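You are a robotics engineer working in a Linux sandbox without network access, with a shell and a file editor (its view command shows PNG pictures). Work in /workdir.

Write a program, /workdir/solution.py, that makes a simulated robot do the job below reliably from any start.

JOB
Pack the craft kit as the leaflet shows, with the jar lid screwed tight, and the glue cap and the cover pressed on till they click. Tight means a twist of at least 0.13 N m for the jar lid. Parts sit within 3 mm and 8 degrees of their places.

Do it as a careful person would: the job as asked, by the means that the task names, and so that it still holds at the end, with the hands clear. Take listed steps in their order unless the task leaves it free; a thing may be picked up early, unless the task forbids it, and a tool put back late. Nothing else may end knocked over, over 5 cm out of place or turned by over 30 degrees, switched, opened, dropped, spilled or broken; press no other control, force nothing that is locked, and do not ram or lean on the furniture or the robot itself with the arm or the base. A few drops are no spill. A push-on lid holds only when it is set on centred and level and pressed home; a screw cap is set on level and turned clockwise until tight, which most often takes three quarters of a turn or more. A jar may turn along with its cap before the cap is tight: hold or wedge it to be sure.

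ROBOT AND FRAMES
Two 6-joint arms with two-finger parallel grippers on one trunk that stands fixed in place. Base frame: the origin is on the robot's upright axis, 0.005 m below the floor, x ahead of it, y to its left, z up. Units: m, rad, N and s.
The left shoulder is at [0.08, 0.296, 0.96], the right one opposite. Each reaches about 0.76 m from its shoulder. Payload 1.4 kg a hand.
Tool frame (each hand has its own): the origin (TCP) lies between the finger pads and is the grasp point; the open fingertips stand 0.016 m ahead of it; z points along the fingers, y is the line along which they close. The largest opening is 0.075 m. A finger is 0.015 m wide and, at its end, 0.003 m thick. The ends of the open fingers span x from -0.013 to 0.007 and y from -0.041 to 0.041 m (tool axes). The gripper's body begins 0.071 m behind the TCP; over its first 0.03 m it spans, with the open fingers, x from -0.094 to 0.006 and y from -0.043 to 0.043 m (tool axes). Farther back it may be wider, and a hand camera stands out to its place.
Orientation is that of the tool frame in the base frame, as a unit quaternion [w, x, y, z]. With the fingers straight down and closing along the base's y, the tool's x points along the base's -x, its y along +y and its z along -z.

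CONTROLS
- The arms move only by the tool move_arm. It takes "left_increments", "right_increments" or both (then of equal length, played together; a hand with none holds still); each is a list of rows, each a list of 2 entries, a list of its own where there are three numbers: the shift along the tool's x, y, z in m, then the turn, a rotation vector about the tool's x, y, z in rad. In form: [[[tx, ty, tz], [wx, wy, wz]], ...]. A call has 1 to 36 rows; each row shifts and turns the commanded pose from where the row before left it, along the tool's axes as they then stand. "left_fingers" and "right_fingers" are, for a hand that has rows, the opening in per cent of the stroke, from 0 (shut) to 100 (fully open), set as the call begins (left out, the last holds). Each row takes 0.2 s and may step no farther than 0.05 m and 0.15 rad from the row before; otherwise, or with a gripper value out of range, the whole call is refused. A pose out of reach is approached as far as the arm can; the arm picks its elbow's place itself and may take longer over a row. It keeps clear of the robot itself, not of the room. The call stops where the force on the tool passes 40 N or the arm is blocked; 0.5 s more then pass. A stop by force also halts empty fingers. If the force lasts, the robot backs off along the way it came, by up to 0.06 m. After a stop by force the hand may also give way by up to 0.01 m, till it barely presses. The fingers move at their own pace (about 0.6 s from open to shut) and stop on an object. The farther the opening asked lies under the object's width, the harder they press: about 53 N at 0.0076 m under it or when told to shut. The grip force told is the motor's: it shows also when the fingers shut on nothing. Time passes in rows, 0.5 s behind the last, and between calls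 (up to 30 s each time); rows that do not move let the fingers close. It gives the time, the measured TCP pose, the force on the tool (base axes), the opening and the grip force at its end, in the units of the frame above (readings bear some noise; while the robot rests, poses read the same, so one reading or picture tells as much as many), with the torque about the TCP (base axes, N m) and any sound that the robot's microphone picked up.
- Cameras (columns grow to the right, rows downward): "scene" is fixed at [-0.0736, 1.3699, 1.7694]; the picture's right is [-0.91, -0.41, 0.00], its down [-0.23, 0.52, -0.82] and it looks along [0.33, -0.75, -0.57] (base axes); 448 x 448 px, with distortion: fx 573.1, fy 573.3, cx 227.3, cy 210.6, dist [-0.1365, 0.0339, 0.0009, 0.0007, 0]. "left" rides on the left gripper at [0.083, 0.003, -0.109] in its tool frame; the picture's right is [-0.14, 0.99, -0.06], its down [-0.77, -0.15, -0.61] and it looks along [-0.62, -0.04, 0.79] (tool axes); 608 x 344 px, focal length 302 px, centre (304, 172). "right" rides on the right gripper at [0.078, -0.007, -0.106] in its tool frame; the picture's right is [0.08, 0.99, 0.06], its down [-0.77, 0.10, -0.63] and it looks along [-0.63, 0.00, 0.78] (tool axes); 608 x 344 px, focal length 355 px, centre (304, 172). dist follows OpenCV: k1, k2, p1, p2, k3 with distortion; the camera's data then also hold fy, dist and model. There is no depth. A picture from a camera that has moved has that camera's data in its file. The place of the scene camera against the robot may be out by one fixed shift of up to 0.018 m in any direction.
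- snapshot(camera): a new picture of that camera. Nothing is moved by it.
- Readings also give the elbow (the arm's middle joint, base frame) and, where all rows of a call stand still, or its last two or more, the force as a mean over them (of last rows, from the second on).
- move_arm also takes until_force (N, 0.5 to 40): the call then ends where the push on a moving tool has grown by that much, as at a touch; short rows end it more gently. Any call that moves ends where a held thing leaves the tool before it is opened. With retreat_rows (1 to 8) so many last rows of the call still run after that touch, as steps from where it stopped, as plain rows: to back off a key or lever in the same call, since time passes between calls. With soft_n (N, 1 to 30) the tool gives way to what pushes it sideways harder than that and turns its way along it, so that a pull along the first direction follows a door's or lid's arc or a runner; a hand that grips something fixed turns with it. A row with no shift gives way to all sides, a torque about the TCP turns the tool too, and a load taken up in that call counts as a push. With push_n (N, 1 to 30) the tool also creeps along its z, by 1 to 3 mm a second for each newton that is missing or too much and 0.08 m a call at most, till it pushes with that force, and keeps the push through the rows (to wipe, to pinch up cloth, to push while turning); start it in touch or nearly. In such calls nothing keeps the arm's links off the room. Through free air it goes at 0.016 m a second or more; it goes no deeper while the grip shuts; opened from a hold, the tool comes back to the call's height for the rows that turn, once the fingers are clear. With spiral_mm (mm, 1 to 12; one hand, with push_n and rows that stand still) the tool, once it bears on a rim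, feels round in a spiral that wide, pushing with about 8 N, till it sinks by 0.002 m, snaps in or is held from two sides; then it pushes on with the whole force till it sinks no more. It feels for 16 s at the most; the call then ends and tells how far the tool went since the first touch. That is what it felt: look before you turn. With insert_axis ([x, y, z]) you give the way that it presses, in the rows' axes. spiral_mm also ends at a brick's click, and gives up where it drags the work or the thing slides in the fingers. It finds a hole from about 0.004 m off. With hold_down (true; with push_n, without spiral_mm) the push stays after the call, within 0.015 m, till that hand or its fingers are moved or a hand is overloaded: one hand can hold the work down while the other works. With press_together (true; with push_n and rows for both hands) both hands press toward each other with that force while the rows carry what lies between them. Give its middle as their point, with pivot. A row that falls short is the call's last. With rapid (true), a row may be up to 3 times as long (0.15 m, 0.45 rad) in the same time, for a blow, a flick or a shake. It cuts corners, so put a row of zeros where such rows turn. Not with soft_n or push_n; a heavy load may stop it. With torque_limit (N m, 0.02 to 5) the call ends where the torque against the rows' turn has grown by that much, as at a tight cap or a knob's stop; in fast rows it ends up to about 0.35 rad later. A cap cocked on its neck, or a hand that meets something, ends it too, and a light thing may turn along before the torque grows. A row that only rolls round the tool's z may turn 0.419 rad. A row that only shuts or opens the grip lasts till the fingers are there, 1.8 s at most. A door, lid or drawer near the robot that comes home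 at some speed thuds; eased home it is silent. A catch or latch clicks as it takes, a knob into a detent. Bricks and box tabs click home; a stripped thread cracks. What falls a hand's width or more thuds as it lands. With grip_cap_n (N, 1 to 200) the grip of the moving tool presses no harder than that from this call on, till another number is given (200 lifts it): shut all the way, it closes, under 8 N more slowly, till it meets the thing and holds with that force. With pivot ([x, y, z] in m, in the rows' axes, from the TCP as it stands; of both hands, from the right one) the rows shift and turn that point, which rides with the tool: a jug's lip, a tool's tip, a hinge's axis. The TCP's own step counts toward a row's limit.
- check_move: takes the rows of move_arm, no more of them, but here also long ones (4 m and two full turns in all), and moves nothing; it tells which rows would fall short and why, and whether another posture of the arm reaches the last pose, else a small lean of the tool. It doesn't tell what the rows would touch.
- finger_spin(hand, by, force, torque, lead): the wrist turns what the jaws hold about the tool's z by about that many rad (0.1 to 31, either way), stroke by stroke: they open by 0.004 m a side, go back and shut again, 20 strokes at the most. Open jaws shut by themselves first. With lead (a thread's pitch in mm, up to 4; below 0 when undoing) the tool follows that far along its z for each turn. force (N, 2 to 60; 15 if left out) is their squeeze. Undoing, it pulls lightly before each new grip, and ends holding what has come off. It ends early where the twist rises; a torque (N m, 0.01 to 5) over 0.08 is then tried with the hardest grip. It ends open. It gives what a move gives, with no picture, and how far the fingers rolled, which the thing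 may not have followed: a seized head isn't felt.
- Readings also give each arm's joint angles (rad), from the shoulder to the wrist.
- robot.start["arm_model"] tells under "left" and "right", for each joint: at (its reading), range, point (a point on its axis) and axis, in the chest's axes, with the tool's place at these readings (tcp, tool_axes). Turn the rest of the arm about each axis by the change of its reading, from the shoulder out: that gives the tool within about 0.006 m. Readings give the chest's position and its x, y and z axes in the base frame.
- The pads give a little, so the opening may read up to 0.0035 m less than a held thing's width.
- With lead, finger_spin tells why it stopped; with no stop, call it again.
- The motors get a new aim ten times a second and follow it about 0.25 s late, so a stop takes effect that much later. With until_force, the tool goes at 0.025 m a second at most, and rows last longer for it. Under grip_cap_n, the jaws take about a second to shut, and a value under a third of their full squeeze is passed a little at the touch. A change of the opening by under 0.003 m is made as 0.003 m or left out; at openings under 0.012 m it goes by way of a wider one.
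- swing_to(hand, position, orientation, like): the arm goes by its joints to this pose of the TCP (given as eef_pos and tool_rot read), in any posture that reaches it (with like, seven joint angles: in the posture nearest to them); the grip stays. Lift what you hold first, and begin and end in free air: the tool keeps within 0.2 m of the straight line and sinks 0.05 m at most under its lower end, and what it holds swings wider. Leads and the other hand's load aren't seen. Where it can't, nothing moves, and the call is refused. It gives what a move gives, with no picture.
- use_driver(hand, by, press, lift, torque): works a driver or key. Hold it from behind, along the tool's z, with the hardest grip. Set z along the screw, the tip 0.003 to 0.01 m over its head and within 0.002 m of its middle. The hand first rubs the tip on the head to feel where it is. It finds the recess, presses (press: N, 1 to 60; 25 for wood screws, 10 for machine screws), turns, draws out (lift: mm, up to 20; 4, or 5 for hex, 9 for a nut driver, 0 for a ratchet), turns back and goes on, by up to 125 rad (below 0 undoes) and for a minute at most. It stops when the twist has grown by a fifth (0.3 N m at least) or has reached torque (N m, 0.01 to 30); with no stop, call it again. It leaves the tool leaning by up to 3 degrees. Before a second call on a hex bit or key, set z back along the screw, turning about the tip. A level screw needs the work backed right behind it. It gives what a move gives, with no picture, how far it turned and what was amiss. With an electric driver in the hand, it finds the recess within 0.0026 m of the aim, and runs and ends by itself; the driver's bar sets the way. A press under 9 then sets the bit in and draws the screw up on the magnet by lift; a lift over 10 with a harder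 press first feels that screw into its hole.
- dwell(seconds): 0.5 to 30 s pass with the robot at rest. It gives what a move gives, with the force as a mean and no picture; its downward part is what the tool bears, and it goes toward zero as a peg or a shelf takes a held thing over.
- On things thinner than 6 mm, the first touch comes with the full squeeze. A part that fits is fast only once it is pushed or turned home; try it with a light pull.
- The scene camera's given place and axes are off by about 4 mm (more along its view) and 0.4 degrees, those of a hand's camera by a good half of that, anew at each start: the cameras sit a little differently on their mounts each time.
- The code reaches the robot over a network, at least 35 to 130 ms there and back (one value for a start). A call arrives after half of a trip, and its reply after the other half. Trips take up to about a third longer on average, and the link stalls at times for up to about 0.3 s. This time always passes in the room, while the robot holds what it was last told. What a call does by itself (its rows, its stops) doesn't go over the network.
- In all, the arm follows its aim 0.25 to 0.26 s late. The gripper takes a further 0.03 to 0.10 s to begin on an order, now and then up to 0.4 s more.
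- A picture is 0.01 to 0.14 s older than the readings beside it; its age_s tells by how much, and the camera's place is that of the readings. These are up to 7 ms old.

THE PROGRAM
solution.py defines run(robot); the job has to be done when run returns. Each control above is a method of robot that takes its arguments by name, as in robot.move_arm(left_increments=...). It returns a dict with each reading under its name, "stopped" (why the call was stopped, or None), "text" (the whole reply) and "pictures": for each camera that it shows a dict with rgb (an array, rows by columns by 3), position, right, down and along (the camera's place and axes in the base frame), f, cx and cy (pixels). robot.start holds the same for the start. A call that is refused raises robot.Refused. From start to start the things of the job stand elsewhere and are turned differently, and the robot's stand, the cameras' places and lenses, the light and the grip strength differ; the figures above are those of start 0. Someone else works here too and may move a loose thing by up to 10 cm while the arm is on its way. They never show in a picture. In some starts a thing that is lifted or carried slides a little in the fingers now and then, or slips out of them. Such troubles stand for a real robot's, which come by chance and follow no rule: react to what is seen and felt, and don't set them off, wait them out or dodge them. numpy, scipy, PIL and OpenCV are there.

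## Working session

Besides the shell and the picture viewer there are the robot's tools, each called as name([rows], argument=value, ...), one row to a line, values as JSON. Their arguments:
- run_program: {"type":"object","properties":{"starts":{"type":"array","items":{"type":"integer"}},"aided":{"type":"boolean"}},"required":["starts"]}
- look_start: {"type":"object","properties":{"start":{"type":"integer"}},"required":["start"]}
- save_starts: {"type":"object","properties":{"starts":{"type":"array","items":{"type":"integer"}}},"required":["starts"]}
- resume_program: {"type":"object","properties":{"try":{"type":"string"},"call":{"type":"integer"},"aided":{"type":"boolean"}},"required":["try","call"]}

Start 0 reads:
time: 0.0
left_eef_pos: [0.309, 0.2459, 0.9634]
left_tool_rot: [0.0, 0.003, 1.0, -0.001]
left_wrist_force: [-0.4, 0.5, -0.8]
left_moment: [0.02, -0.04, 0.04]
left_opening: 0.075
left_gripper_force: 0.1
left_joint angles: [0.182, 0.099, 0.0, 1.787, 1.255, 1.569, 0.176]
left_elbow: [0.1059, 0.2918, 1.223]
right_eef_pos: [0.2951, -0.4031, 0.9602]
right_tool_rot: [-0.004, 0.003, 1.0, -0.003]
right_wrist_force: [0.7, -0.4, -0.2]
right_moment: [0.02, 0.0, 0.0]
right_opening: 0.075
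right_gripper_force: 0.1
right_joint angles: [-0.349, 0.103, 0.0, 1.796, 1.246, 1.58, -0.344]
right_elbow: [0.1041, -0.3161, 1.223]
chest position: [-0.0001, 0.0003, 0.9601]
chest axes: [[1.0, -0.0003, 0.0], [0.0003, 1.0, 0.0], [0.0, 0.0, 1.0]]
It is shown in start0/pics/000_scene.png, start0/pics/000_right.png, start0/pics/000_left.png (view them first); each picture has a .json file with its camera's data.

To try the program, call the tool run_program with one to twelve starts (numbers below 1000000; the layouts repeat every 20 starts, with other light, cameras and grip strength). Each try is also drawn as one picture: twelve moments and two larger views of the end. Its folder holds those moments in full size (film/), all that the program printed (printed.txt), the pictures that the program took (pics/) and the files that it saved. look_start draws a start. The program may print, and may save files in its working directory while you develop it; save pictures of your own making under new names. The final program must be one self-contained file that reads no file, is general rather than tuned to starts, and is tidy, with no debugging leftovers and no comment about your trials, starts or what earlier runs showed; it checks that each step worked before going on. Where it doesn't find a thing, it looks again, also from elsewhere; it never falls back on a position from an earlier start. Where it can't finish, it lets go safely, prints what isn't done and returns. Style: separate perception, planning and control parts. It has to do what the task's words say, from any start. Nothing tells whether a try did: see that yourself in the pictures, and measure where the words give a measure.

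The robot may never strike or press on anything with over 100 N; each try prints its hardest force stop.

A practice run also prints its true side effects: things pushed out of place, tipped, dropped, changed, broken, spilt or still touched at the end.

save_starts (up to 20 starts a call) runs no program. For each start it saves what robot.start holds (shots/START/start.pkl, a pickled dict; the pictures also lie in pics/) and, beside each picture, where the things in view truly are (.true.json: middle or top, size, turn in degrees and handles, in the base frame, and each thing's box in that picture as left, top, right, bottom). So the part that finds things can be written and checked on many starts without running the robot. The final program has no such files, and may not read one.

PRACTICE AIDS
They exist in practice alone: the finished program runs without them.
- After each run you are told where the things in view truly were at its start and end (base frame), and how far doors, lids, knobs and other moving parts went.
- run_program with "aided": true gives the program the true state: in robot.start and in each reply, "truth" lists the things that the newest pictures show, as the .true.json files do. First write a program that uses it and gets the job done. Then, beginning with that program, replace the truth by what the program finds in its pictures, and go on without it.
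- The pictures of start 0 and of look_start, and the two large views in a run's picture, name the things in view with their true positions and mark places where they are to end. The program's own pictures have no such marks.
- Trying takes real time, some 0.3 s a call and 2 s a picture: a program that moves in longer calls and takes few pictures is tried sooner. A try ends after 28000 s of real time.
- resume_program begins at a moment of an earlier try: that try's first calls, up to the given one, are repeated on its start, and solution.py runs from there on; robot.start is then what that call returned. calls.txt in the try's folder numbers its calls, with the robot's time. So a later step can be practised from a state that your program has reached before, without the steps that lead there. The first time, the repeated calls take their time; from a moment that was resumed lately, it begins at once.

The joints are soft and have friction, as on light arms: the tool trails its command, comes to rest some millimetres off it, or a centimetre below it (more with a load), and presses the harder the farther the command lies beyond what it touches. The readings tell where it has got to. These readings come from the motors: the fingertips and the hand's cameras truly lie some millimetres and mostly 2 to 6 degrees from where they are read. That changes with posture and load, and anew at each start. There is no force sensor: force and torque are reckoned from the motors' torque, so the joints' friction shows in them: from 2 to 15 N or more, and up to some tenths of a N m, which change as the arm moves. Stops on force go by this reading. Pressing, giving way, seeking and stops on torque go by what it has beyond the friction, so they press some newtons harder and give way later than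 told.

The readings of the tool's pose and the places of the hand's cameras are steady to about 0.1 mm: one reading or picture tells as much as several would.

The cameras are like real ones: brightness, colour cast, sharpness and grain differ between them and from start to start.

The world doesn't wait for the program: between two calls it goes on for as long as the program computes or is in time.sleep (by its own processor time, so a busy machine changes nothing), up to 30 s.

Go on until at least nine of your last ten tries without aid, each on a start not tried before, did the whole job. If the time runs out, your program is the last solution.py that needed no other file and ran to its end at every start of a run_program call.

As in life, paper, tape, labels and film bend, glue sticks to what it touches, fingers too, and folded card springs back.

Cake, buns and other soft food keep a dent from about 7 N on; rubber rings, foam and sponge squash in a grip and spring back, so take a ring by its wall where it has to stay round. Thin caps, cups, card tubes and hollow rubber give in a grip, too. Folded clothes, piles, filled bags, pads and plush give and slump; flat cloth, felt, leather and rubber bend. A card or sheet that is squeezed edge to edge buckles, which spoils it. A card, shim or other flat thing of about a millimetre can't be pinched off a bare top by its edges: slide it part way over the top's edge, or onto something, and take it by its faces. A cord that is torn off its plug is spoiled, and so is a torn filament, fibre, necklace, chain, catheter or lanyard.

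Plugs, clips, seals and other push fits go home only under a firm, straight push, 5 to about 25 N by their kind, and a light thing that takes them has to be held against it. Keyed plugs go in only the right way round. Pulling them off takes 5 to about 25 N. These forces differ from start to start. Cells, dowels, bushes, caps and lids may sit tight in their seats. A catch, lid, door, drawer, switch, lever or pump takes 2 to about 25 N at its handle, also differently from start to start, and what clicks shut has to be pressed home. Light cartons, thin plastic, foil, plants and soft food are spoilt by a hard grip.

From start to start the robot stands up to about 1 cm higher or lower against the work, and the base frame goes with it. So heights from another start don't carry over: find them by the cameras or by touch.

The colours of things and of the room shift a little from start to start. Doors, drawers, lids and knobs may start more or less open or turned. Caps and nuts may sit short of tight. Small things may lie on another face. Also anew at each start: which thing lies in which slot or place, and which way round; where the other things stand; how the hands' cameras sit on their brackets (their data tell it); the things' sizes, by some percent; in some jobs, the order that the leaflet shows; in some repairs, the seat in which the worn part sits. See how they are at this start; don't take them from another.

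```bash
cd /workdir; ls -laR . | head -50; for f in start0/pics/*.json; do echo $f; cat $f; echo; done; nproc; free -g; python3 -c "import cv2,scipy,numpy;print(cv2.__version__,scipy.__version__,numpy.__version__)"; python3 --version
```

```text
.:
total 16
drwxr-xr-x  4 agent agent 4096 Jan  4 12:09 .
drwxr-xr-x 22 root  root  4096 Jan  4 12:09 ..
drwxr-xr-x  2 agent agent 4096 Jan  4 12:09 pics
drwxr-xr-x  3 agent agent 4096 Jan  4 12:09 start0

./pics:
total 8
drwxr-xr-x 2 agent agent 4096 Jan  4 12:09 .
drwxr-xr-x 4 agent agent 4096 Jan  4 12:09 ..

./start0:
total 12
drwxr-xr-x 3 agent agent 4096 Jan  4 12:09 .
drwxr-xr-x 4 agent agent 4096 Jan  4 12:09 ..
drwxr-xr-x 2 agent agent 4096 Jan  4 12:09 pics

./start0/pics:
total 896
drwxr-xr-x 2 agent agent   4096 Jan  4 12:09 .
drwxr-xr-x 3 agent agent   4096 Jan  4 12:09 ..
-rw-r--r-- 1 agent agent    197 Jan  1  1970 000_left.json
-rw-r--r-- 1 agent agent 310940 Jan  1  1970 000_left.png
-rw-r--r-- 1 agent agent    198 Jan  1  1970 000_right.json
-rw-r--r-- 1 agent agent 240547 Jan  1  1970 000_right.png
-rw-r--r-- 1 agent agent    278 Jan  1  1970 000_scene.json
-rw-r--r-- 1 agent agent 341561 Jan  1  1970 000_scene.png
start0/pics/000_left.json
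{"position": [0.2264, 0.2491, 1.0721], "right": [0.1458, 0.9874, 0.062], "down": [0.774, -0.1528, 0.6146], "along": [0.6163, -0.0416, -0.7864], "f": 301.8, "cx": 304.0, "cy": 172.0, "age_s": 0.039}
start0/pics/000_right.json
{"position": [0.2186, -0.409, 1.0655], "right": [-0.0691, 0.995, -0.0717], "down": [0.777, 0.0987, 0.6217], "along": [0.6257, -0.0127, -0.7799], "f": 354.8, "cx": 304.0, "cy": 172.0, "age_s": 0.047}
start0/pics/000_scene.json
{"position": [-0.0736, 1.3699, 1.7694], "right": [-0.9141, -0.4055, 0.0], "down": [-0.2294, 0.5173, -0.8245], "along": [0.3343, -0.7537, -0.5659], "f": 573.1, "cx": 227.3, "cy": 210.6, "fy": 573.3, "dist": [-0.1365, 0.0339, 0.0009, 0.0007, 0], "model": "radial", "age_s": 0.061}
2
               total        used        free      shared  buff/cache   available
Mem:               3           0           3           0           0           3
Swap:              0           0           0
4.12.0 1.16.1 2.3.5
Python 3.13.15
```

View /workdir/start0/pics/000_scene.png

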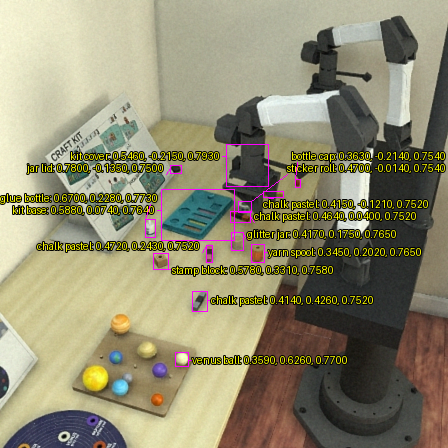

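View /workdir/start0/pics/000_right.png

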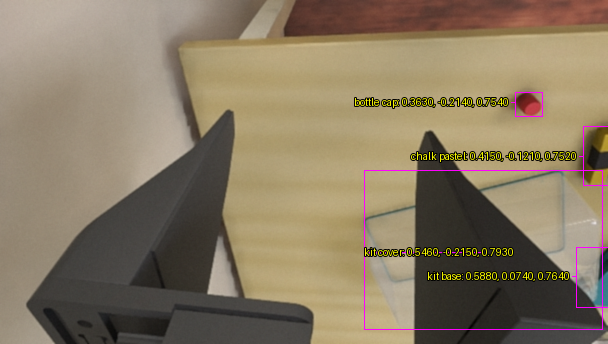

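View /workdir/start0/pics/000_left.png

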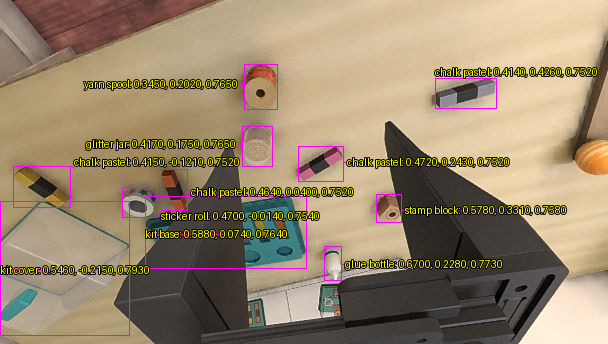

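save_starts(starts=[0,1,2,3,4,5,6,7,8,9])

```text
shots/0: start.pkl, pics/000_scene.true.json, pics/000_right.true.json, pics/000_left.true.json
shots/1: start.pkl, pics/000_scene.true.json, pics/000_right.true.json, pics/000_left.true.json
shots/2: start.pkl, pics/000_scene.true.json, pics/000_right.true.json, pics/000_left.true.json
shots/3: start.pkl, pics/000_scene.true.json, pics/000_right.true.json, pics/000_left.true.json
shots/4: start.pkl, pics/000_scene.true.json, pics/000_right.true.json, pics/000_left.true.json
shots/5: start.pkl, pics/000_scene.true.json, pics/000_right.true.json, pics/000_left.true.json
shots/6: start.pkl, pics/000_scene.true.json, pics/000_right.true.json, pics/000_left.true.json
shots/7: start.pkl, pics/000_scene.true.json, pics/000_right.true.json, pics/000_left.true.json
shots/8: start.pkl, pics/000_scene.true.json, pics/000_right.true.json, pics/000_left.true.json
shots/9: start.pkl, pics/000_scene.true.json, pics/000_right.true.json, pics/000_left.true.json
```

look_start(start=1)

```text
time: 0.0
left_eef_pos: [0.3434, 0.1981, 0.9751]
left_tool_rot: [0.004, 0.002, 1.0, 0.001]
left_wrist_force: [-1.0, 0.5, -0.5]
left_moment: [-0.04, -0.02, 0.0]
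left_opening: 0.0749
left_gripper_force: 0.0
left_joint angles: [0.304, 0.265, 0.0, 1.543, 1.326, 1.574, 0.3]
left_elbow: [0.1451, 0.2731, 1.2151]
right_eef_pos: [0.2669, -0.0609, 0.9724]
right_tool_rot: [0.002, -0.003, 1.0, 0.002]
right_wrist_force: [-0.2, -0.5, -0.6]
right_moment: [-0.01, 0.02, 0.0]
right_opening: 0.0749
right_gripper_force: 0.2
right_joint angles: [0.763, 0.281, 0.0, 1.532, 1.323, 1.571, 0.757]
right_elbow: [0.127, -0.236, 1.214]
chest position: [-0.0001, -0.0, 0.96]
chest axes: [[1.0, 0.0003, 0.0], [-0.0003, 1.0, 0.0], [0.0, 0.0, 1.0]]
pictures: runs/002_start1/pics/000_scene.png, runs/002_start1/pics/000_right.png, runs/002_start1/pics/000_left.png
```

save_starts(starts=[10,11,12,13,14,15,16,17,18,19])

```text
shots/10: start.pkl, pics/000_scene.true.json, pics/000_right.true.json, pics/000_left.true.json
shots/11: start.pkl, pics/000_scene.true.json, pics/000_right.true.json, pics/000_left.true.json
shots/12: start.pkl, pics/000_scene.true.json, pics/000_right.true.json, pics/000_left.true.json
shots/13: start.pkl, pics/000_scene.true.json, pics/000_right.true.json, pics/000_left.true.json
shots/14: start.pkl, pics/000_scene.true.json, pics/000_right.true.json, pics/000_left.true.json
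shots/15: start.pkl, pics/000_scene.true.json, pics/000_right.true.json, pics/000_left.true.json
shots/16: start.pkl, pics/000_scene.true.json, pics/000_right.true.json, pics/000_left.true.json
shots/17: start.pkl, pics/000_scene.true.json, pics/000_right.true.json, pics/000_left.true.json
shots/18: start.pkl, pics/000_scene.true.json, pics/000_right.true.json, pics/000_left.true.json
shots/19: start.pkl, pics/000_scene.true.json, pics/000_right.true.json, pics/000_left.true.json
```

```bash
cd /workdir; cat shots/0/pics/000_scene.true.json; echo; cat shots/0/pics/000_left.true.json | head -c 1500; python3 -c "
import pickle
s=pickle.load(open('shots/0/start.pkl','rb'))
for k,v in s.items():
    if k!='pictures': print(k,':',v)
for k,v in s['pictures'].items(): print(k,{a:(b if a!='rgb' else b.shape) for a,b in v.items()})
"
```

```text
{"time_s": 0.0, "things": [{"name": "kit base", "centre": [0.588, 0.074, 0.764], "size": [0.228, 0.143, 0.039], "yaw": -92.0, "tilt": 0, "foot_top_z": [0.745, 0.784], "box": [161, 189, 234, 240]}, {"name": "chalk pastel", "centre": [0.464, 0.04, 0.752], "size": [0.014, 0.063, 0.014], "yaw": -100.0, "tilt": 0, "foot_top_z": [0.745, 0.759], "box": [230, 211, 250, 222]}, {"name": "chalk pastel", "centre": [0.415, -0.121, 0.752], "size": [0.014, 0.063, 0.014], "yaw": 105.0, "tilt": 0, "foot_top_z": [0.745, 0.759], "box": [263, 191, 283, 197]}, {"name": "chalk pastel", "centre": [0.414, 0.426, 0.752], "size": [0.014, 0.063, 0.014], "yaw": 3.0, "tilt": 0, "foot_top_z": [0.745, 0.759], "box": [192, 291, 207, 311]}, {"name": "chalk pastel", "centre": [0.472, 0.243, 0.752], "size": [0.014, 0.063, 0.014], "yaw": -157.0, "tilt": 0, "foot_top_z": [0.745, 0.759], "box": [206, 245, 212, 262]}, {"name": "glue bottle", "centre": [0.67, 0.228, 0.773], "size":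 [0.025, 0.025, 0.057], "yaw": 165.0, "tilt": 0, "foot_top_z": [0.745, 0.802], "box": [145, 219, 155, 237]}, {"name": "glitter jar", "centre": [0.417, 0.175, 0.765], "size": [0.034, 0.034, 0.041], "yaw": -108.0, "tilt": 0, "foot_top_z": [0.745, 0.786], "box": [231, 232, 243, 250]}, {"name": "yarn spool", "centre": [0.345, 0.202, 0.765], "size": [0.032, 0.032, 0.04], "yaw": -150.0, "tilt": 0, "foot_top_z": [0.745, 0.785], "box": [251, 244, 264, 262]}, {"name": "sticker roll", "centre": [0.47, -0.014, 0.754], "size": [0.04, 0.04, 0.019], "yaw": 114.0, "tilt": 0, "foot_top_z": [0.745, 0.764], "box": [238, 201, 251, 212]}, {"name": "stamp block", "centre": [0.578, 0.331, 0.758], "size": [0.029, 0.029, 0.026], "yaw": -127.0, "tilt": 0, "foot_top_z": [0.745, 0.771], "box": [153, 253, 168, 269]}, {"name": "bottle cap", "centre": [0.363, -0.214, 0.754], "size": [0.017, 0.017, 0.019], "yaw": -15.0, "tilt": 0, "foot_top_z": [0.745, 0.764], "box": [295, 179, 300, 187]}, {"name": "jar lid", "centre": [0.78, -0.135, 0.75], "size": [0.035, 0.035, 0.01], "yaw": 38.0, "tilt": 0, "foot_top_z": [0.745, 0.755], "box": [170, 165, 181, 173]}, {"name": "kit cover", "centre": [0.546, -0.215, 0.793], "size": [0.223, 0.137, 0.097], "yaw": -65.0, "tilt": 0, "foot_top_z": [0.745, 0.841], "box": [226, 144, 268, 186]}, {"name": "venus ball", "centre": [0.359, 0.626, 0.77], "size": [0.028, 0.028, 0.027], "yaw": -89.0, "tilt": 0, "foot_top_z": [0.757, 0.784], "box": [175, 352, 188, 366]}]}
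{"time_s": 0.0, "things": [{"name": "kit base", "centre": [0.588, 0.074, 0.764], "size": [0.228, 0.143, 0.039], "yaw": -92.0, "tilt": 0, "foot_top_z": [0.745, 0.784], "box": [145, 196, 306, 268]}, {"name": "chalk pastel", "centre": [0.464, 0.04, 0.752], "size": [0.014, 0.063, 0.014], "yaw": -100.0, "tilt": 0, "foot_top_z": [0.745, 0.759], "box": [161, 169, 187, 210]}, {"name": "chalk pastel", "centre": [0.415, -0.121, 0.752], "size": [0.014, 0.063, 0.014], "yaw": 105.0, "tilt": 0, "foot_top_z": [0.745, 0.759], "box": [13, 166, 70, 207]}, {"name": "chalk pastel", "centre": [0.414, 0.426, 0.752], "size": [0.014, 0.063, 0.014], "yaw": 3.0, "tilt": 0, "foot_top_z": [0.745, 0.759], "box": [435, 78, 496, 108]}, {"name": "chalk pastel", "centre": [0.472, 0.243, 0.752], "size": [0.014, 0.063, 0.014], "yaw": -157.0, "tilt": 0, "foot_top_z": [0.745, 0.759], "box": [298, 146, 343, 181]}, {"name": "glue bottle", "centre": [0.67, 0.228, 0.773], "size": [0.025, 0.025, 0.057], "yaw": 165.0, "tilt": 0, "foot_top_z": [0.745, 0.802], "box": [324, 246, 341, 280]}, {"name": "glitter jar", "centre": [0.417, 0.175, 0.765], "size": [0.034, 0.034, 0.041], "yaw": -108.0, "tilt": 0, "foot_top_z": [0.745, 0.786], "box": [242, 126, 272, 166]}, {"name": "yarn spool", "centre": [0.345, 0.202, 0.765], "size": [0.032, 0.032, 0.04], "yaw": -150.0, "tilt": 0, "foot_top_z": [0.745, 0.785], "box": [244, 64, 277, 109]}, {"name": "sticker roll", "centre": [0.47, -0.014, 0.754], "size": [0.04, 0.04, 0.019], "yaw":stopped : None
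text : time: 0.0
left_eef_pos: [0.309, 0.2459, 0.9634]
left_tool_rot: [0.0, 0.003, 1.0, -0.001]
left_wrist_force: [-0.4, 0.5, -0.8]
left_moment: [0.02, -0.04, 0.04]
left_opening: 0.075
left_gripper_force: 0.1
left_joint angles: [0.182, 0.099, 0.0, 1.787, 1.255, 1.569, 0.176]
left_elbow: [0.1059, 0.2918, 1.223]
right_eef_pos: [0.2951, -0.4031, 0.9602]
right_tool_rot: [-0.004, 0.003, 1.0, -0.003]
right_wrist_force: [0.7, -0.4, -0.2]
right_moment: [0.02, 0.0, 0.0]
right_opening: 0.075
right_gripper_force: 0.1
right_joint angles: [-0.349, 0.103, 0.0, 1.796, 1.246, 1.58, -0.344]
right_elbow: [0.1041, -0.3161, 1.223]
chest position: [-0.0001, 0.0003, 0.9601]
chest axes: [[1.0, -0.0003, 0.0], [0.0003, 1.0, 0.0], [0.0, 0.0, 1.0]]
time : 0.0
left_eef_pos : [0.309, 0.2459, 0.9634]
left_tool_rot : [0.0, 0.003, 1.0, -0.001]
left_wrist_force : [-0.4, 0.5, -0.8]
left_moment : [0.02, -0.04, 0.04]
left_opening : 0.075
left_gripper_force : 0.1
left_joint angles : [0.182, 0.099, 0.0, 1.787, 1.255, 1.569, 0.176]
left_elbow : [0.1059, 0.2918, 1.223]
right_eef_pos : [0.2951, -0.4031, 0.9602]
right_tool_rot : [-0.004, 0.003, 1.0, -0.003]
right_wrist_force : [0.7, -0.4, -0.2]
right_moment : [0.02, 0.0, 0.0]
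right_opening : 0.075
right_gripper_force : 0.1
right_joint angles : [-0.349, 0.103, 0.0, 1.796, 1.246, 1.58, -0.344]
right_elbow : [0.1041, -0.3161, 1.223]
chest position : [-0.0001, 0.0003, 0.9601]
chest axes : [[1.0, -0.0003, 0.0], [0.0003, 1.0, 0.0], [0.0, 0.0, 1.0]]
arm_model : {'left': {'at': [0.18239, 0.09948, 0.0, 1.78669, 1.25437, 1.56905, 0.17698], 'range': [[-2.58309, 3.01942], [-1.53589, 2.05949], [0.0, 0.0], [0.03491, 3.05433], [-1.53589, 1.53589], [0.03491, 3.10669], [-2.05949, 2.05949]], 'point': [[0.06, 0.3, -0.0409], [0.0797, 0.2963, 0.0], [0.0797, 0.2963, 0.0], [0.1055, 0.2916, 0.2627], [0.3528, 0.246, 0.2437], [0.3917, 0.2388, 0.1698], [0.3529, 0.2459, 0.1344]], 'axis': [[0.0, 0.0, -1.0], [0.1813, 0.9834, 0.0], [0.0, 0.0, 0.0], [0.1813, 0.9834, 0.0], [0.1813, 0.9834, 0.0], [0.9834, -0.1813, 0.0011], [-0.0008, 0.0018, 1.0]], 'slides': [False, False, False, False, False, False, False], 'tcp': [0.309, 0.2459, 0.0034], 'tool_axes': [[-1.0, 0.0054, -0.0008], [0.0054, 1.0, -0.0018], [0.0008, -0.0018, -1.0]]}, 'right': {'at': [-0.34872, 0.10332, 0.0, 1.79629, 1.24634, 1.58005, -0.34366], 'range': [[-2.58309, 3.01942], [-1.53589, 2.05949], [0.0, 0.0], [0.03491, 3.05433], [-1.53589, 1.53589], [0.03491, 3.10669], [-2.05949, 2.05949]], 'point': [[0.06, -0.3, -0.0409], [0.0788, -0.3068, 0.0], [0.0788, -0.3068, 0.0], [0.1044, -0.3161, 0.2626], [0.3405, -0.402, 0.2403], [0.3774, -0.4154, 0.1661], [0.34, -0.4021, 0.131]], 'axis': [[0.0, 0.0, 1.0], [0.3417, 0.9398, 0.0], [0.0, 0.0, 0.0], [0.3417, 0.9398, 0.0], [0.3417, 0.9398, 0.0], [-0.9398, 0.3416, 0.0044], [-0.0072, -0.0071, -0.9999]], 'slides': [False, False, False, False, False, False, False], 'tcp': [0.295, -0.4028, 0.0003], 'tool_axes': [[-1.0, 0.005, 0.0072], [0.005, 1.0, -0.0072], [-0.0072, -0.0071, -0.9999]]}}
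scene {'position': array([-0.0736,  1.3699,  1.7694]), 'right': array([-0.9141, -0.4055,  0.    ]), 'down': array([-0.2294,  0.5173, -0.8245]), 'along': array([ 0.3343, -0.7537, -0.5659]), 'f': 573.1, 'cx': 227.3, 'cy': 210.6, 'fy': 573.3, 'dist': array([-0.1365,  0.0339,  0.0009,  0.0007,  0.    ]), 'model': 'radial', 'age_s': 0.061, 'rgb': (448, 448, 3)}
right {'position': array([ 0.2186, -0.409 ,  1.0655]), 'right': array([-0.0691,  0.995 , -0.0717]), 'down': array([0.777 , 0.0987, 0.6217]), 'along': array([ 0.6257, -0.0127, -0.7799]), 'f': 354.8, 'cx': 304.0, 'cy': 172.0, 'age_s': 0.047, 'rgb': (344, 608, 3)}
left {'position': array([0.2264, 0.2491, 1.0721]), 'right': array([0.1458, 0.9874, 0.062 ]), 'down': array([ 0.774 , -0.1528,  0.6146]), 'along': array([ 0.6163, -0.0416, -0.7864]), 'f': 301.8, 'cx': 304.0, 'cy': 172.0, 'age_s': 0.039, 'rgb': (344, 608, 3)}
```

View /workdir/runs/002_start1/pics/000_scene.png

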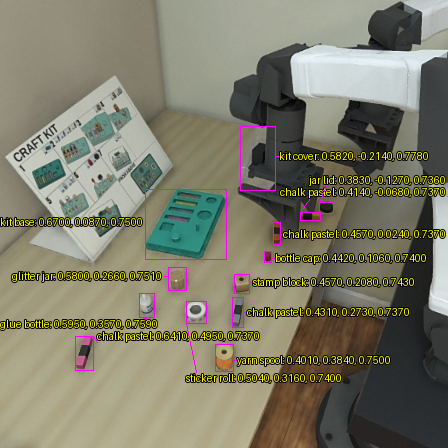

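```bash
cd /workdir; mkdir -p dev v; cat > dev/ov.py <<'E'
import pickle,json,cv2,numpy as np
ims=[]
for i in range(20):
    s=pickle.load(open(f'shots/{i}/start.pkl','rb'))
    p=s['pictures']['scene']
    im=p['rgb'][:,:,::-1].copy()
    print(i,im.shape,np.round(p['position'],2),p['f'],[ (s['pictures'][k]['f'],s['pictures'][k]['rgb'].shape[:2], 'dist' in s['pictures'][k]) for k in('left','right')], s['chest position'])
    cv2.putText(im,str(i),(5,25),0,0.8,(0,0,255),2)
    ims.append(cv2.resize(im,(448,448)))
for k in range(2):
    a=ims[k*10:k*10+10]+[ims[0]*0]*2
    cv2.imwrite(f'v/ov{k}.png',np.vstack([np.hstack(a[r*4:r*4+4]) for r in range(3)]))
E
python3 dev/ov.py
python3 - <<'E'
import json
for i in range(20):
    T={}
    for c in('scene','left','right'):
        for t in json.load(open(f'/workdir/shots/{i}/pics/000_{c}.true.json'))['things']:
            T[(t['name'],tuple(t['centre']))]=t
    print(i,'; '.join(f"{t['name'].replace('chalk pastel','ch').replace('kit ','').replace(' block','').replace('glitter ','').replace('yarn ','').replace('sticker ','').replace('glue ','')} {t['centre'][0]:.2f},{t['centre'][1]:.2f}"+(f" y{t['yaw']:.0f}" if 'kit' in t['name'] else '')+(f" T{t['tilt']}" if t['tilt'] else '') for t in T.values()), 'z',min(t['foot_top_z'][0] for t in T.values()))
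E
```

```text
0 (448, 448, 3) [-0.07  1.37  1.77] 573.1 [(301.8, (344, 608), False), (354.8, (344, 608), False)] [-0.0001, 0.0003, 0.9601]
1 (448, 448, 3) [0.19 0.76 1.47] 437.6 [(364.1, (344, 608), False), (353.4, (344, 608), False)] [-0.0001, -0.0, 0.96]
2 (448, 448, 3) [0.25 0.5  1.7 ] 530.0 [(317.5, (344, 608), False), (339.3, (344, 608), False)] [0.0, -0.0, 0.9599]
3 (448, 448, 3) [0.39 0.76 1.43] 393.9 [(347.6, (344, 608), False), (363.9, (344, 608), False)] [0.0, 0.0001, 0.9601]
4 (448, 448, 3) [-0.13  0.7   2.3 ] 550.7 [(307.5, (344, 608), False), (293.8, (344, 608), False)] [0.0001, 0.0002, 0.96]
5 (448, 448, 3) [-0.15  0.88  1.59] 550.7 [(316.4, (344, 608), False), (331.7, (344, 608), False)] [0.0002, -0.0, 0.96]
6 (448, 448, 3) [ 0.22 -0.06  1.81] 419.2 [(361.3, (344, 608), False), (361.6, (344, 608), False)] [0.0002, -0.0, 0.96]
7 (448, 448, 3) [ 0.6  -0.41  1.8 ] 358.8 [(293.7, (344, 608), False), (314.3, (344, 608), False)] [-0.0001, -0.0001, 0.9601]
8 (448, 448, 3) [0.3  0.49 1.67] 388.7 [(305.1, (344, 608), False), (315.3, (344, 608), False)] [-0.0001, 0.0001, 0.96]
9 (448, 448, 3) [0.17 0.3  1.81] 404.3 [(316.4, (344, 608), False), (349.9, (344, 608), False)] [-0.0, 0.0001, 0.9599]
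10 (448, 448, 3) [-0.07  0.93  1.2 ] 545.3 [(298.8, (344, 608), False), (322.2, (344, 608), False)] [0.0, -0.0001, 0.9601]
11 (448, 448, 3) [0.23 0.1  1.81] 416.2 [(365.1, (344, 608), False), (355.7, (344, 608), False)] [0.0001, -0.0, 0.9601]
12 (448, 448, 3) [-0.32  1.51  2.02] 534.5 [(302.7, (344, 608), False), (312.1, (344, 608), False)] [-0.0002, 0.0001, 0.9599]
13 (448, 448, 3) [0.17 0.09 1.82] 426.9 [(350.0, (344, 608), False), (326.2, (344, 608), False)] [-0.0001, 0.0002, 0.9602]
14 (448, 448, 3) [0.29 0.63 1.43] 409.2 [(338.5, (344, 608), False), (301.8, (344, 608), False)] [-0.0001, 0.0, 0.9601]
15 (448, 448, 3) [0.25 0.8  1.38] 490.6 [(349.6, (344, 608), False), (333.7, (344, 608), False)] [-0.0001, 0.0002, 0.96]
16 (448, 448, 3) [-0.09  0.69  1.81] 539.9 [(334.7, (344, 608), False), (329.9, (344, 608), False)] [-0.0001, -0.0001, 0.9599]
17 (448, 448, 3) [0.19 0.67 1.1 ] 480.8 [(345.7, (344, 608), False), (363.5, (344, 608), False)] [-0.0001, 0.0, 0.96]
18 (448, 448, 3) [ 0.19 -0.11  1.77] 363.8 [(343.4, (344, 608), False), (334.8, (344, 608), False)] [-0.0001, 0.0001, 0.96]
19 (448, 448, 3) [0.02 0.82 1.4 ] 431.8 [(295.0, (344, 608), False), (339.5, (344, 608), False)] [-0.0, 0.0001, 0.96]
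0 base 0.59,0.07 y-92; ch 0.46,0.04; ch 0.41,-0.12; ch 0.41,0.43; ch 0.47,0.24; bottle 0.67,0.23; jar 0.42,0.17; spool 0.34,0.20; roll 0.47,-0.01; stamp 0.58,0.33; bottle cap 0.36,-0.21; jar lid 0.78,-0.14; cover 0.55,-0.21 y-65; venus ball 0.36,0.63 z 0.745
1 base 0.67,0.09 y104; ch 0.46,0.02; ch 0.41,-0.07; ch 0.43,0.27; ch 0.64,0.49; bottle 0.59,0.36; jar 0.58,0.27; spool 0.40,0.38; roll 0.50,0.32; stamp 0.46,0.21; bottle cap 0.44,0.11; jar lid 0.38,-0.13; cover 0.58,-0.21 y106 z 0.73
2 base 0.58,-0.24 y-96; ch 0.59,0.18; ch 0.38,-0.09; ch 0.59,0.27; ch 0.50,-0.01; bottle 0.43,-0.17; jar 0.49,0.15; spool 0.39,-0.27; roll 0.71,-0.36; stamp 0.47,0.05; bottle cap 0.68,-0.08; jar lid 0.41,-0.39; cover 0.48,-0.51 y-12; venus ball 0.53,0.45; neptune ball 0.51,0.58; saturn ball 0.59,0.46 z 0.734
3 base 0.55,-0.05 y-105; ch 0.54,0.19; ch 0.77,0.23; ch 0.36,0.04; ch 0.41,-0.06; bottle 0.47,0.22; jar 0.39,0.31; spool 0.46,0.04; roll 0.38,0.17; stamp 0.60,0.12; bottle cap 0.41,-0.21; jar lid 0.57,0.29; cover 0.55,-0.41 y-13; venus ball 0.49,0.56; neptune ball 0.47,0.66; saturn ball 0.55,0.55 z 0.731
4 base 0.61,0.11 y10; ch 0.66,0.36; ch 0.52,0.26; ch 0.43,0.08; ch 0.40,0.15; bottle 0.60,0.23; jar 0.44,0.26; spool 0.56,-0.45; roll 0.41,-0.14; stamp 0.47,0.36; bottle cap 0.45,0.18; jar lid 0.51,-0.16; cover 0.63,-0.26 y-62; venus ball 0.46,0.59; saturn ball 0.54,0.56 z 0.746
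5 base 0.50,-0.01 y-167; ch 0.33,0.00; ch 0.43,-0.20; ch 0.34,0.07; ch 0.30,0.20; bottle 0.39,0.36; jar 0.65,-0.13; spool 0.63,0.14; roll 0.53,0.37; stamp 0.42,0.10; bottle cap 0.53,-0.23; jar lid 0.50,-0.13; cover 0.60,-0.32 y-137 z 0.732
6 base 0.50,0.03 y-136; ch 0.52,0.20; ch 0.39,0.41; ch 0.36,0.24; ch 0.29,-0.07; bottle 0.36,-0.27; jar 0.35,0.14; spool 0.61,0.16; roll 0.41,-0.21; stamp 0.59,0.31; bottle cap 0.46,0.19; jar lid 0.27,0.39; cover 0.56,-0.29 y141 z 0.748
7 base 0.48,0.11 y118; ch 0.42,0.30; ch 0.62,0.02; ch 0.23,0.21; ch 0.33,0.29; bottle 0.40,-0.10; jar 0.30,0.05; spool 0.29,0.18; roll 0.54,0.35; stamp 0.56,0.26; bottle cap 0.53,-0.11; jar lid 0.65,-0.10; cover 0.77,-0.32 y121 z 0.733
8 base 0.50,-0.02 y168; ch 0.31,0.16; ch 0.57,0.19; ch 0.41,-0.26; ch 0.47,0.39; bottle 0.48,0.14; jar 0.32,-0.10; spool 0.57,0.08; roll 0.67,0.28; stamp 0.31,0.05; bottle cap 0.40,-0.31; jar lid 0.63,0.20; cover 0.60,-0.36 y131; venus ball 0.40,0.64; saturn ball 0.46,0.65; neptune ball 0.37,0.71 z 0.737
9 base 0.57,0.09 y-93; ch 0.46,-0.10; ch 0.51,0.26; ch 0.35,-0.04; ch 0.70,0.17; bottle 0.46,0.11; jar 0.47,0.32; spool 0.45,0.20; roll 0.69,0.35; stamp 0.44,-0.02; bottle cap 0.37,0.46; jar lid 0.59,0.48; cover 0.60,-0.27 y137; venus ball 0.38,0.73; saturn ball 0.43,0.71; neptune ball 0.34,0.78 z 0.735
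10 base 0.52,-0.05 y-91; ch 0.37,-0.13; ch 0.33,-0.27; ch 0.49,0.18; ch 0.64,-0.15; bottle 0.39,-0.43; jar 0.65,-0.06; spool 0.41,0.26; roll 0.36,-0.06; stamp 0.42,0.08; bottle cap 0.43,-0.27; jar lid 0.34,0.04; cover 0.62,-0.41 y-122 z 0.743
11 base 0.49,-0.11 y-96; ch 0.58,0.11; ch 0.68,-0.03; ch 0.41,0.10; ch 0.34,-0.44; bottle 0.49,0.13; jar 0.53,-0.30; spool 0.50,0.23; roll 0.33,-0.01; stamp 0.34,0.08; bottle cap 0.62,0.21; jar lid 0.35,-0.19; cover 0.53,-0.47 y169; venus ball 0.41,0.56; saturn ball 0.48,0.51; neptune ball 0.42,0.61 z 0.737
12 base 0.46,-0.08 y-94; ch 0.32,-0.35; ch 0.31,-0.59; ch 0.60,-0.13; ch 0.47,-0.29; bottle 0.61,-0.30; jar 0.34,-0.21; spool 0.30,-0.44; roll 0.61,0.05; stamp 0.30,0.04; bottle cap 0.34,-0.05; jar lid 0.41,0.20; cover 0.50,-0.45 y-110 z 0.748
13 base 0.54,-0.16 y-89; ch 0.37,0.12; ch 0.34,0.19; ch 0.60,0.07; ch 0.27,0.03; bottle 0.50,0.08; jar 0.67,-0.01; spool 0.22,-0.34; roll 0.37,-0.04; stamp 0.31,-0.18; bottle cap 0.39,-0.17; jar lid 0.22,-0.45; cover 0.46,-0.48 y-27; venus ball 0.31,0.43; saturn ball 0.38,0.38; neptune ball 0.34,0.52 z 0.748
14 base 0.52,0.06 y-79; ch 0.70,0.11; ch 0.49,-0.16; ch 0.67,0.27; ch 0.44,0.33; bottle 0.36,0.34; jar 0.48,0.20; spool 0.39,0.20; roll 0.55,0.28; stamp 0.50,-0.35; bottle cap 0.37,0.10; jar lid 0.71,0.02; cover 0.68,-0.29 y-69 z 0.743
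15 base 0.47,-0.04 y-86; ch 0.43,0.27; ch 0.66,0.13; ch 0.59,0.25; ch 0.66,0.34; bottle 0.29,-0.26; jar 0.60,0.08; spool 0.60,-0.01; roll 0.36,0.27; stamp 0.29,-0.31; bottle cap 0.52,0.32; jar lid 0.29,-0.08; cover 0.47,-0.30 y177 z 0.743
16 base 0.43,0.04 y22; ch 0.28,0.16; ch 0.51,0.19; ch 0.31,0.30; ch 0.39,0.30; bottle 0.31,-0.40; jar 0.65,-0.00; spool 0.32,-0.19; roll 0.58,0.22; stamp 0.66,0.07; bottle cap 0.61,0.16; jar lid 0.35,-0.24; cover 0.50,-0.27 y156 z 0.749
17 base 0.41,-0.14 y-83; ch 0.21,-0.07; ch 0.43,0.11; ch 0.49,0.10; ch 0.54,-0.04; bottle 0.23,0.19; jar 0.32,0.17; spool 0.21,-0.23; roll 0.38,0.03; stamp 0.54,-0.14; bottle cap 0.25,0.08; jar lid 0.29,-0.19; cover 0.39,-0.45 y-41; leaflet 0.73,-0.10 z 0.743
18 base 0.49,0.14 y-37; ch 0.69,0.13; ch 0.52,-0.23; ch 0.71,0.02; ch 0.55,-0.11; bottle 0.35,0.33; jar 0.40,0.06; spool 0.46,-0.14; roll 0.28,0.16; stamp 0.39,-0.03; bottle cap 0.27,0.33; jar lid 0.18,0.23; cover 0.75,-0.15 y-171 z 0.744
19 base 0.44,0.10 y-70; ch 0.37,0.26; ch 0.42,0.51; ch 0.30,-0.13; ch 0.47,0.26; bottle 0.31,0.39; jar 0.31,0.25; spool 0.58,0.01; roll 0.30,0.12; stamp 0.33,-0.33; bottle cap 0.24,0.43; jar lid 0.44,0.36; cover 0.52,-0.21 y79 z 0.745
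```

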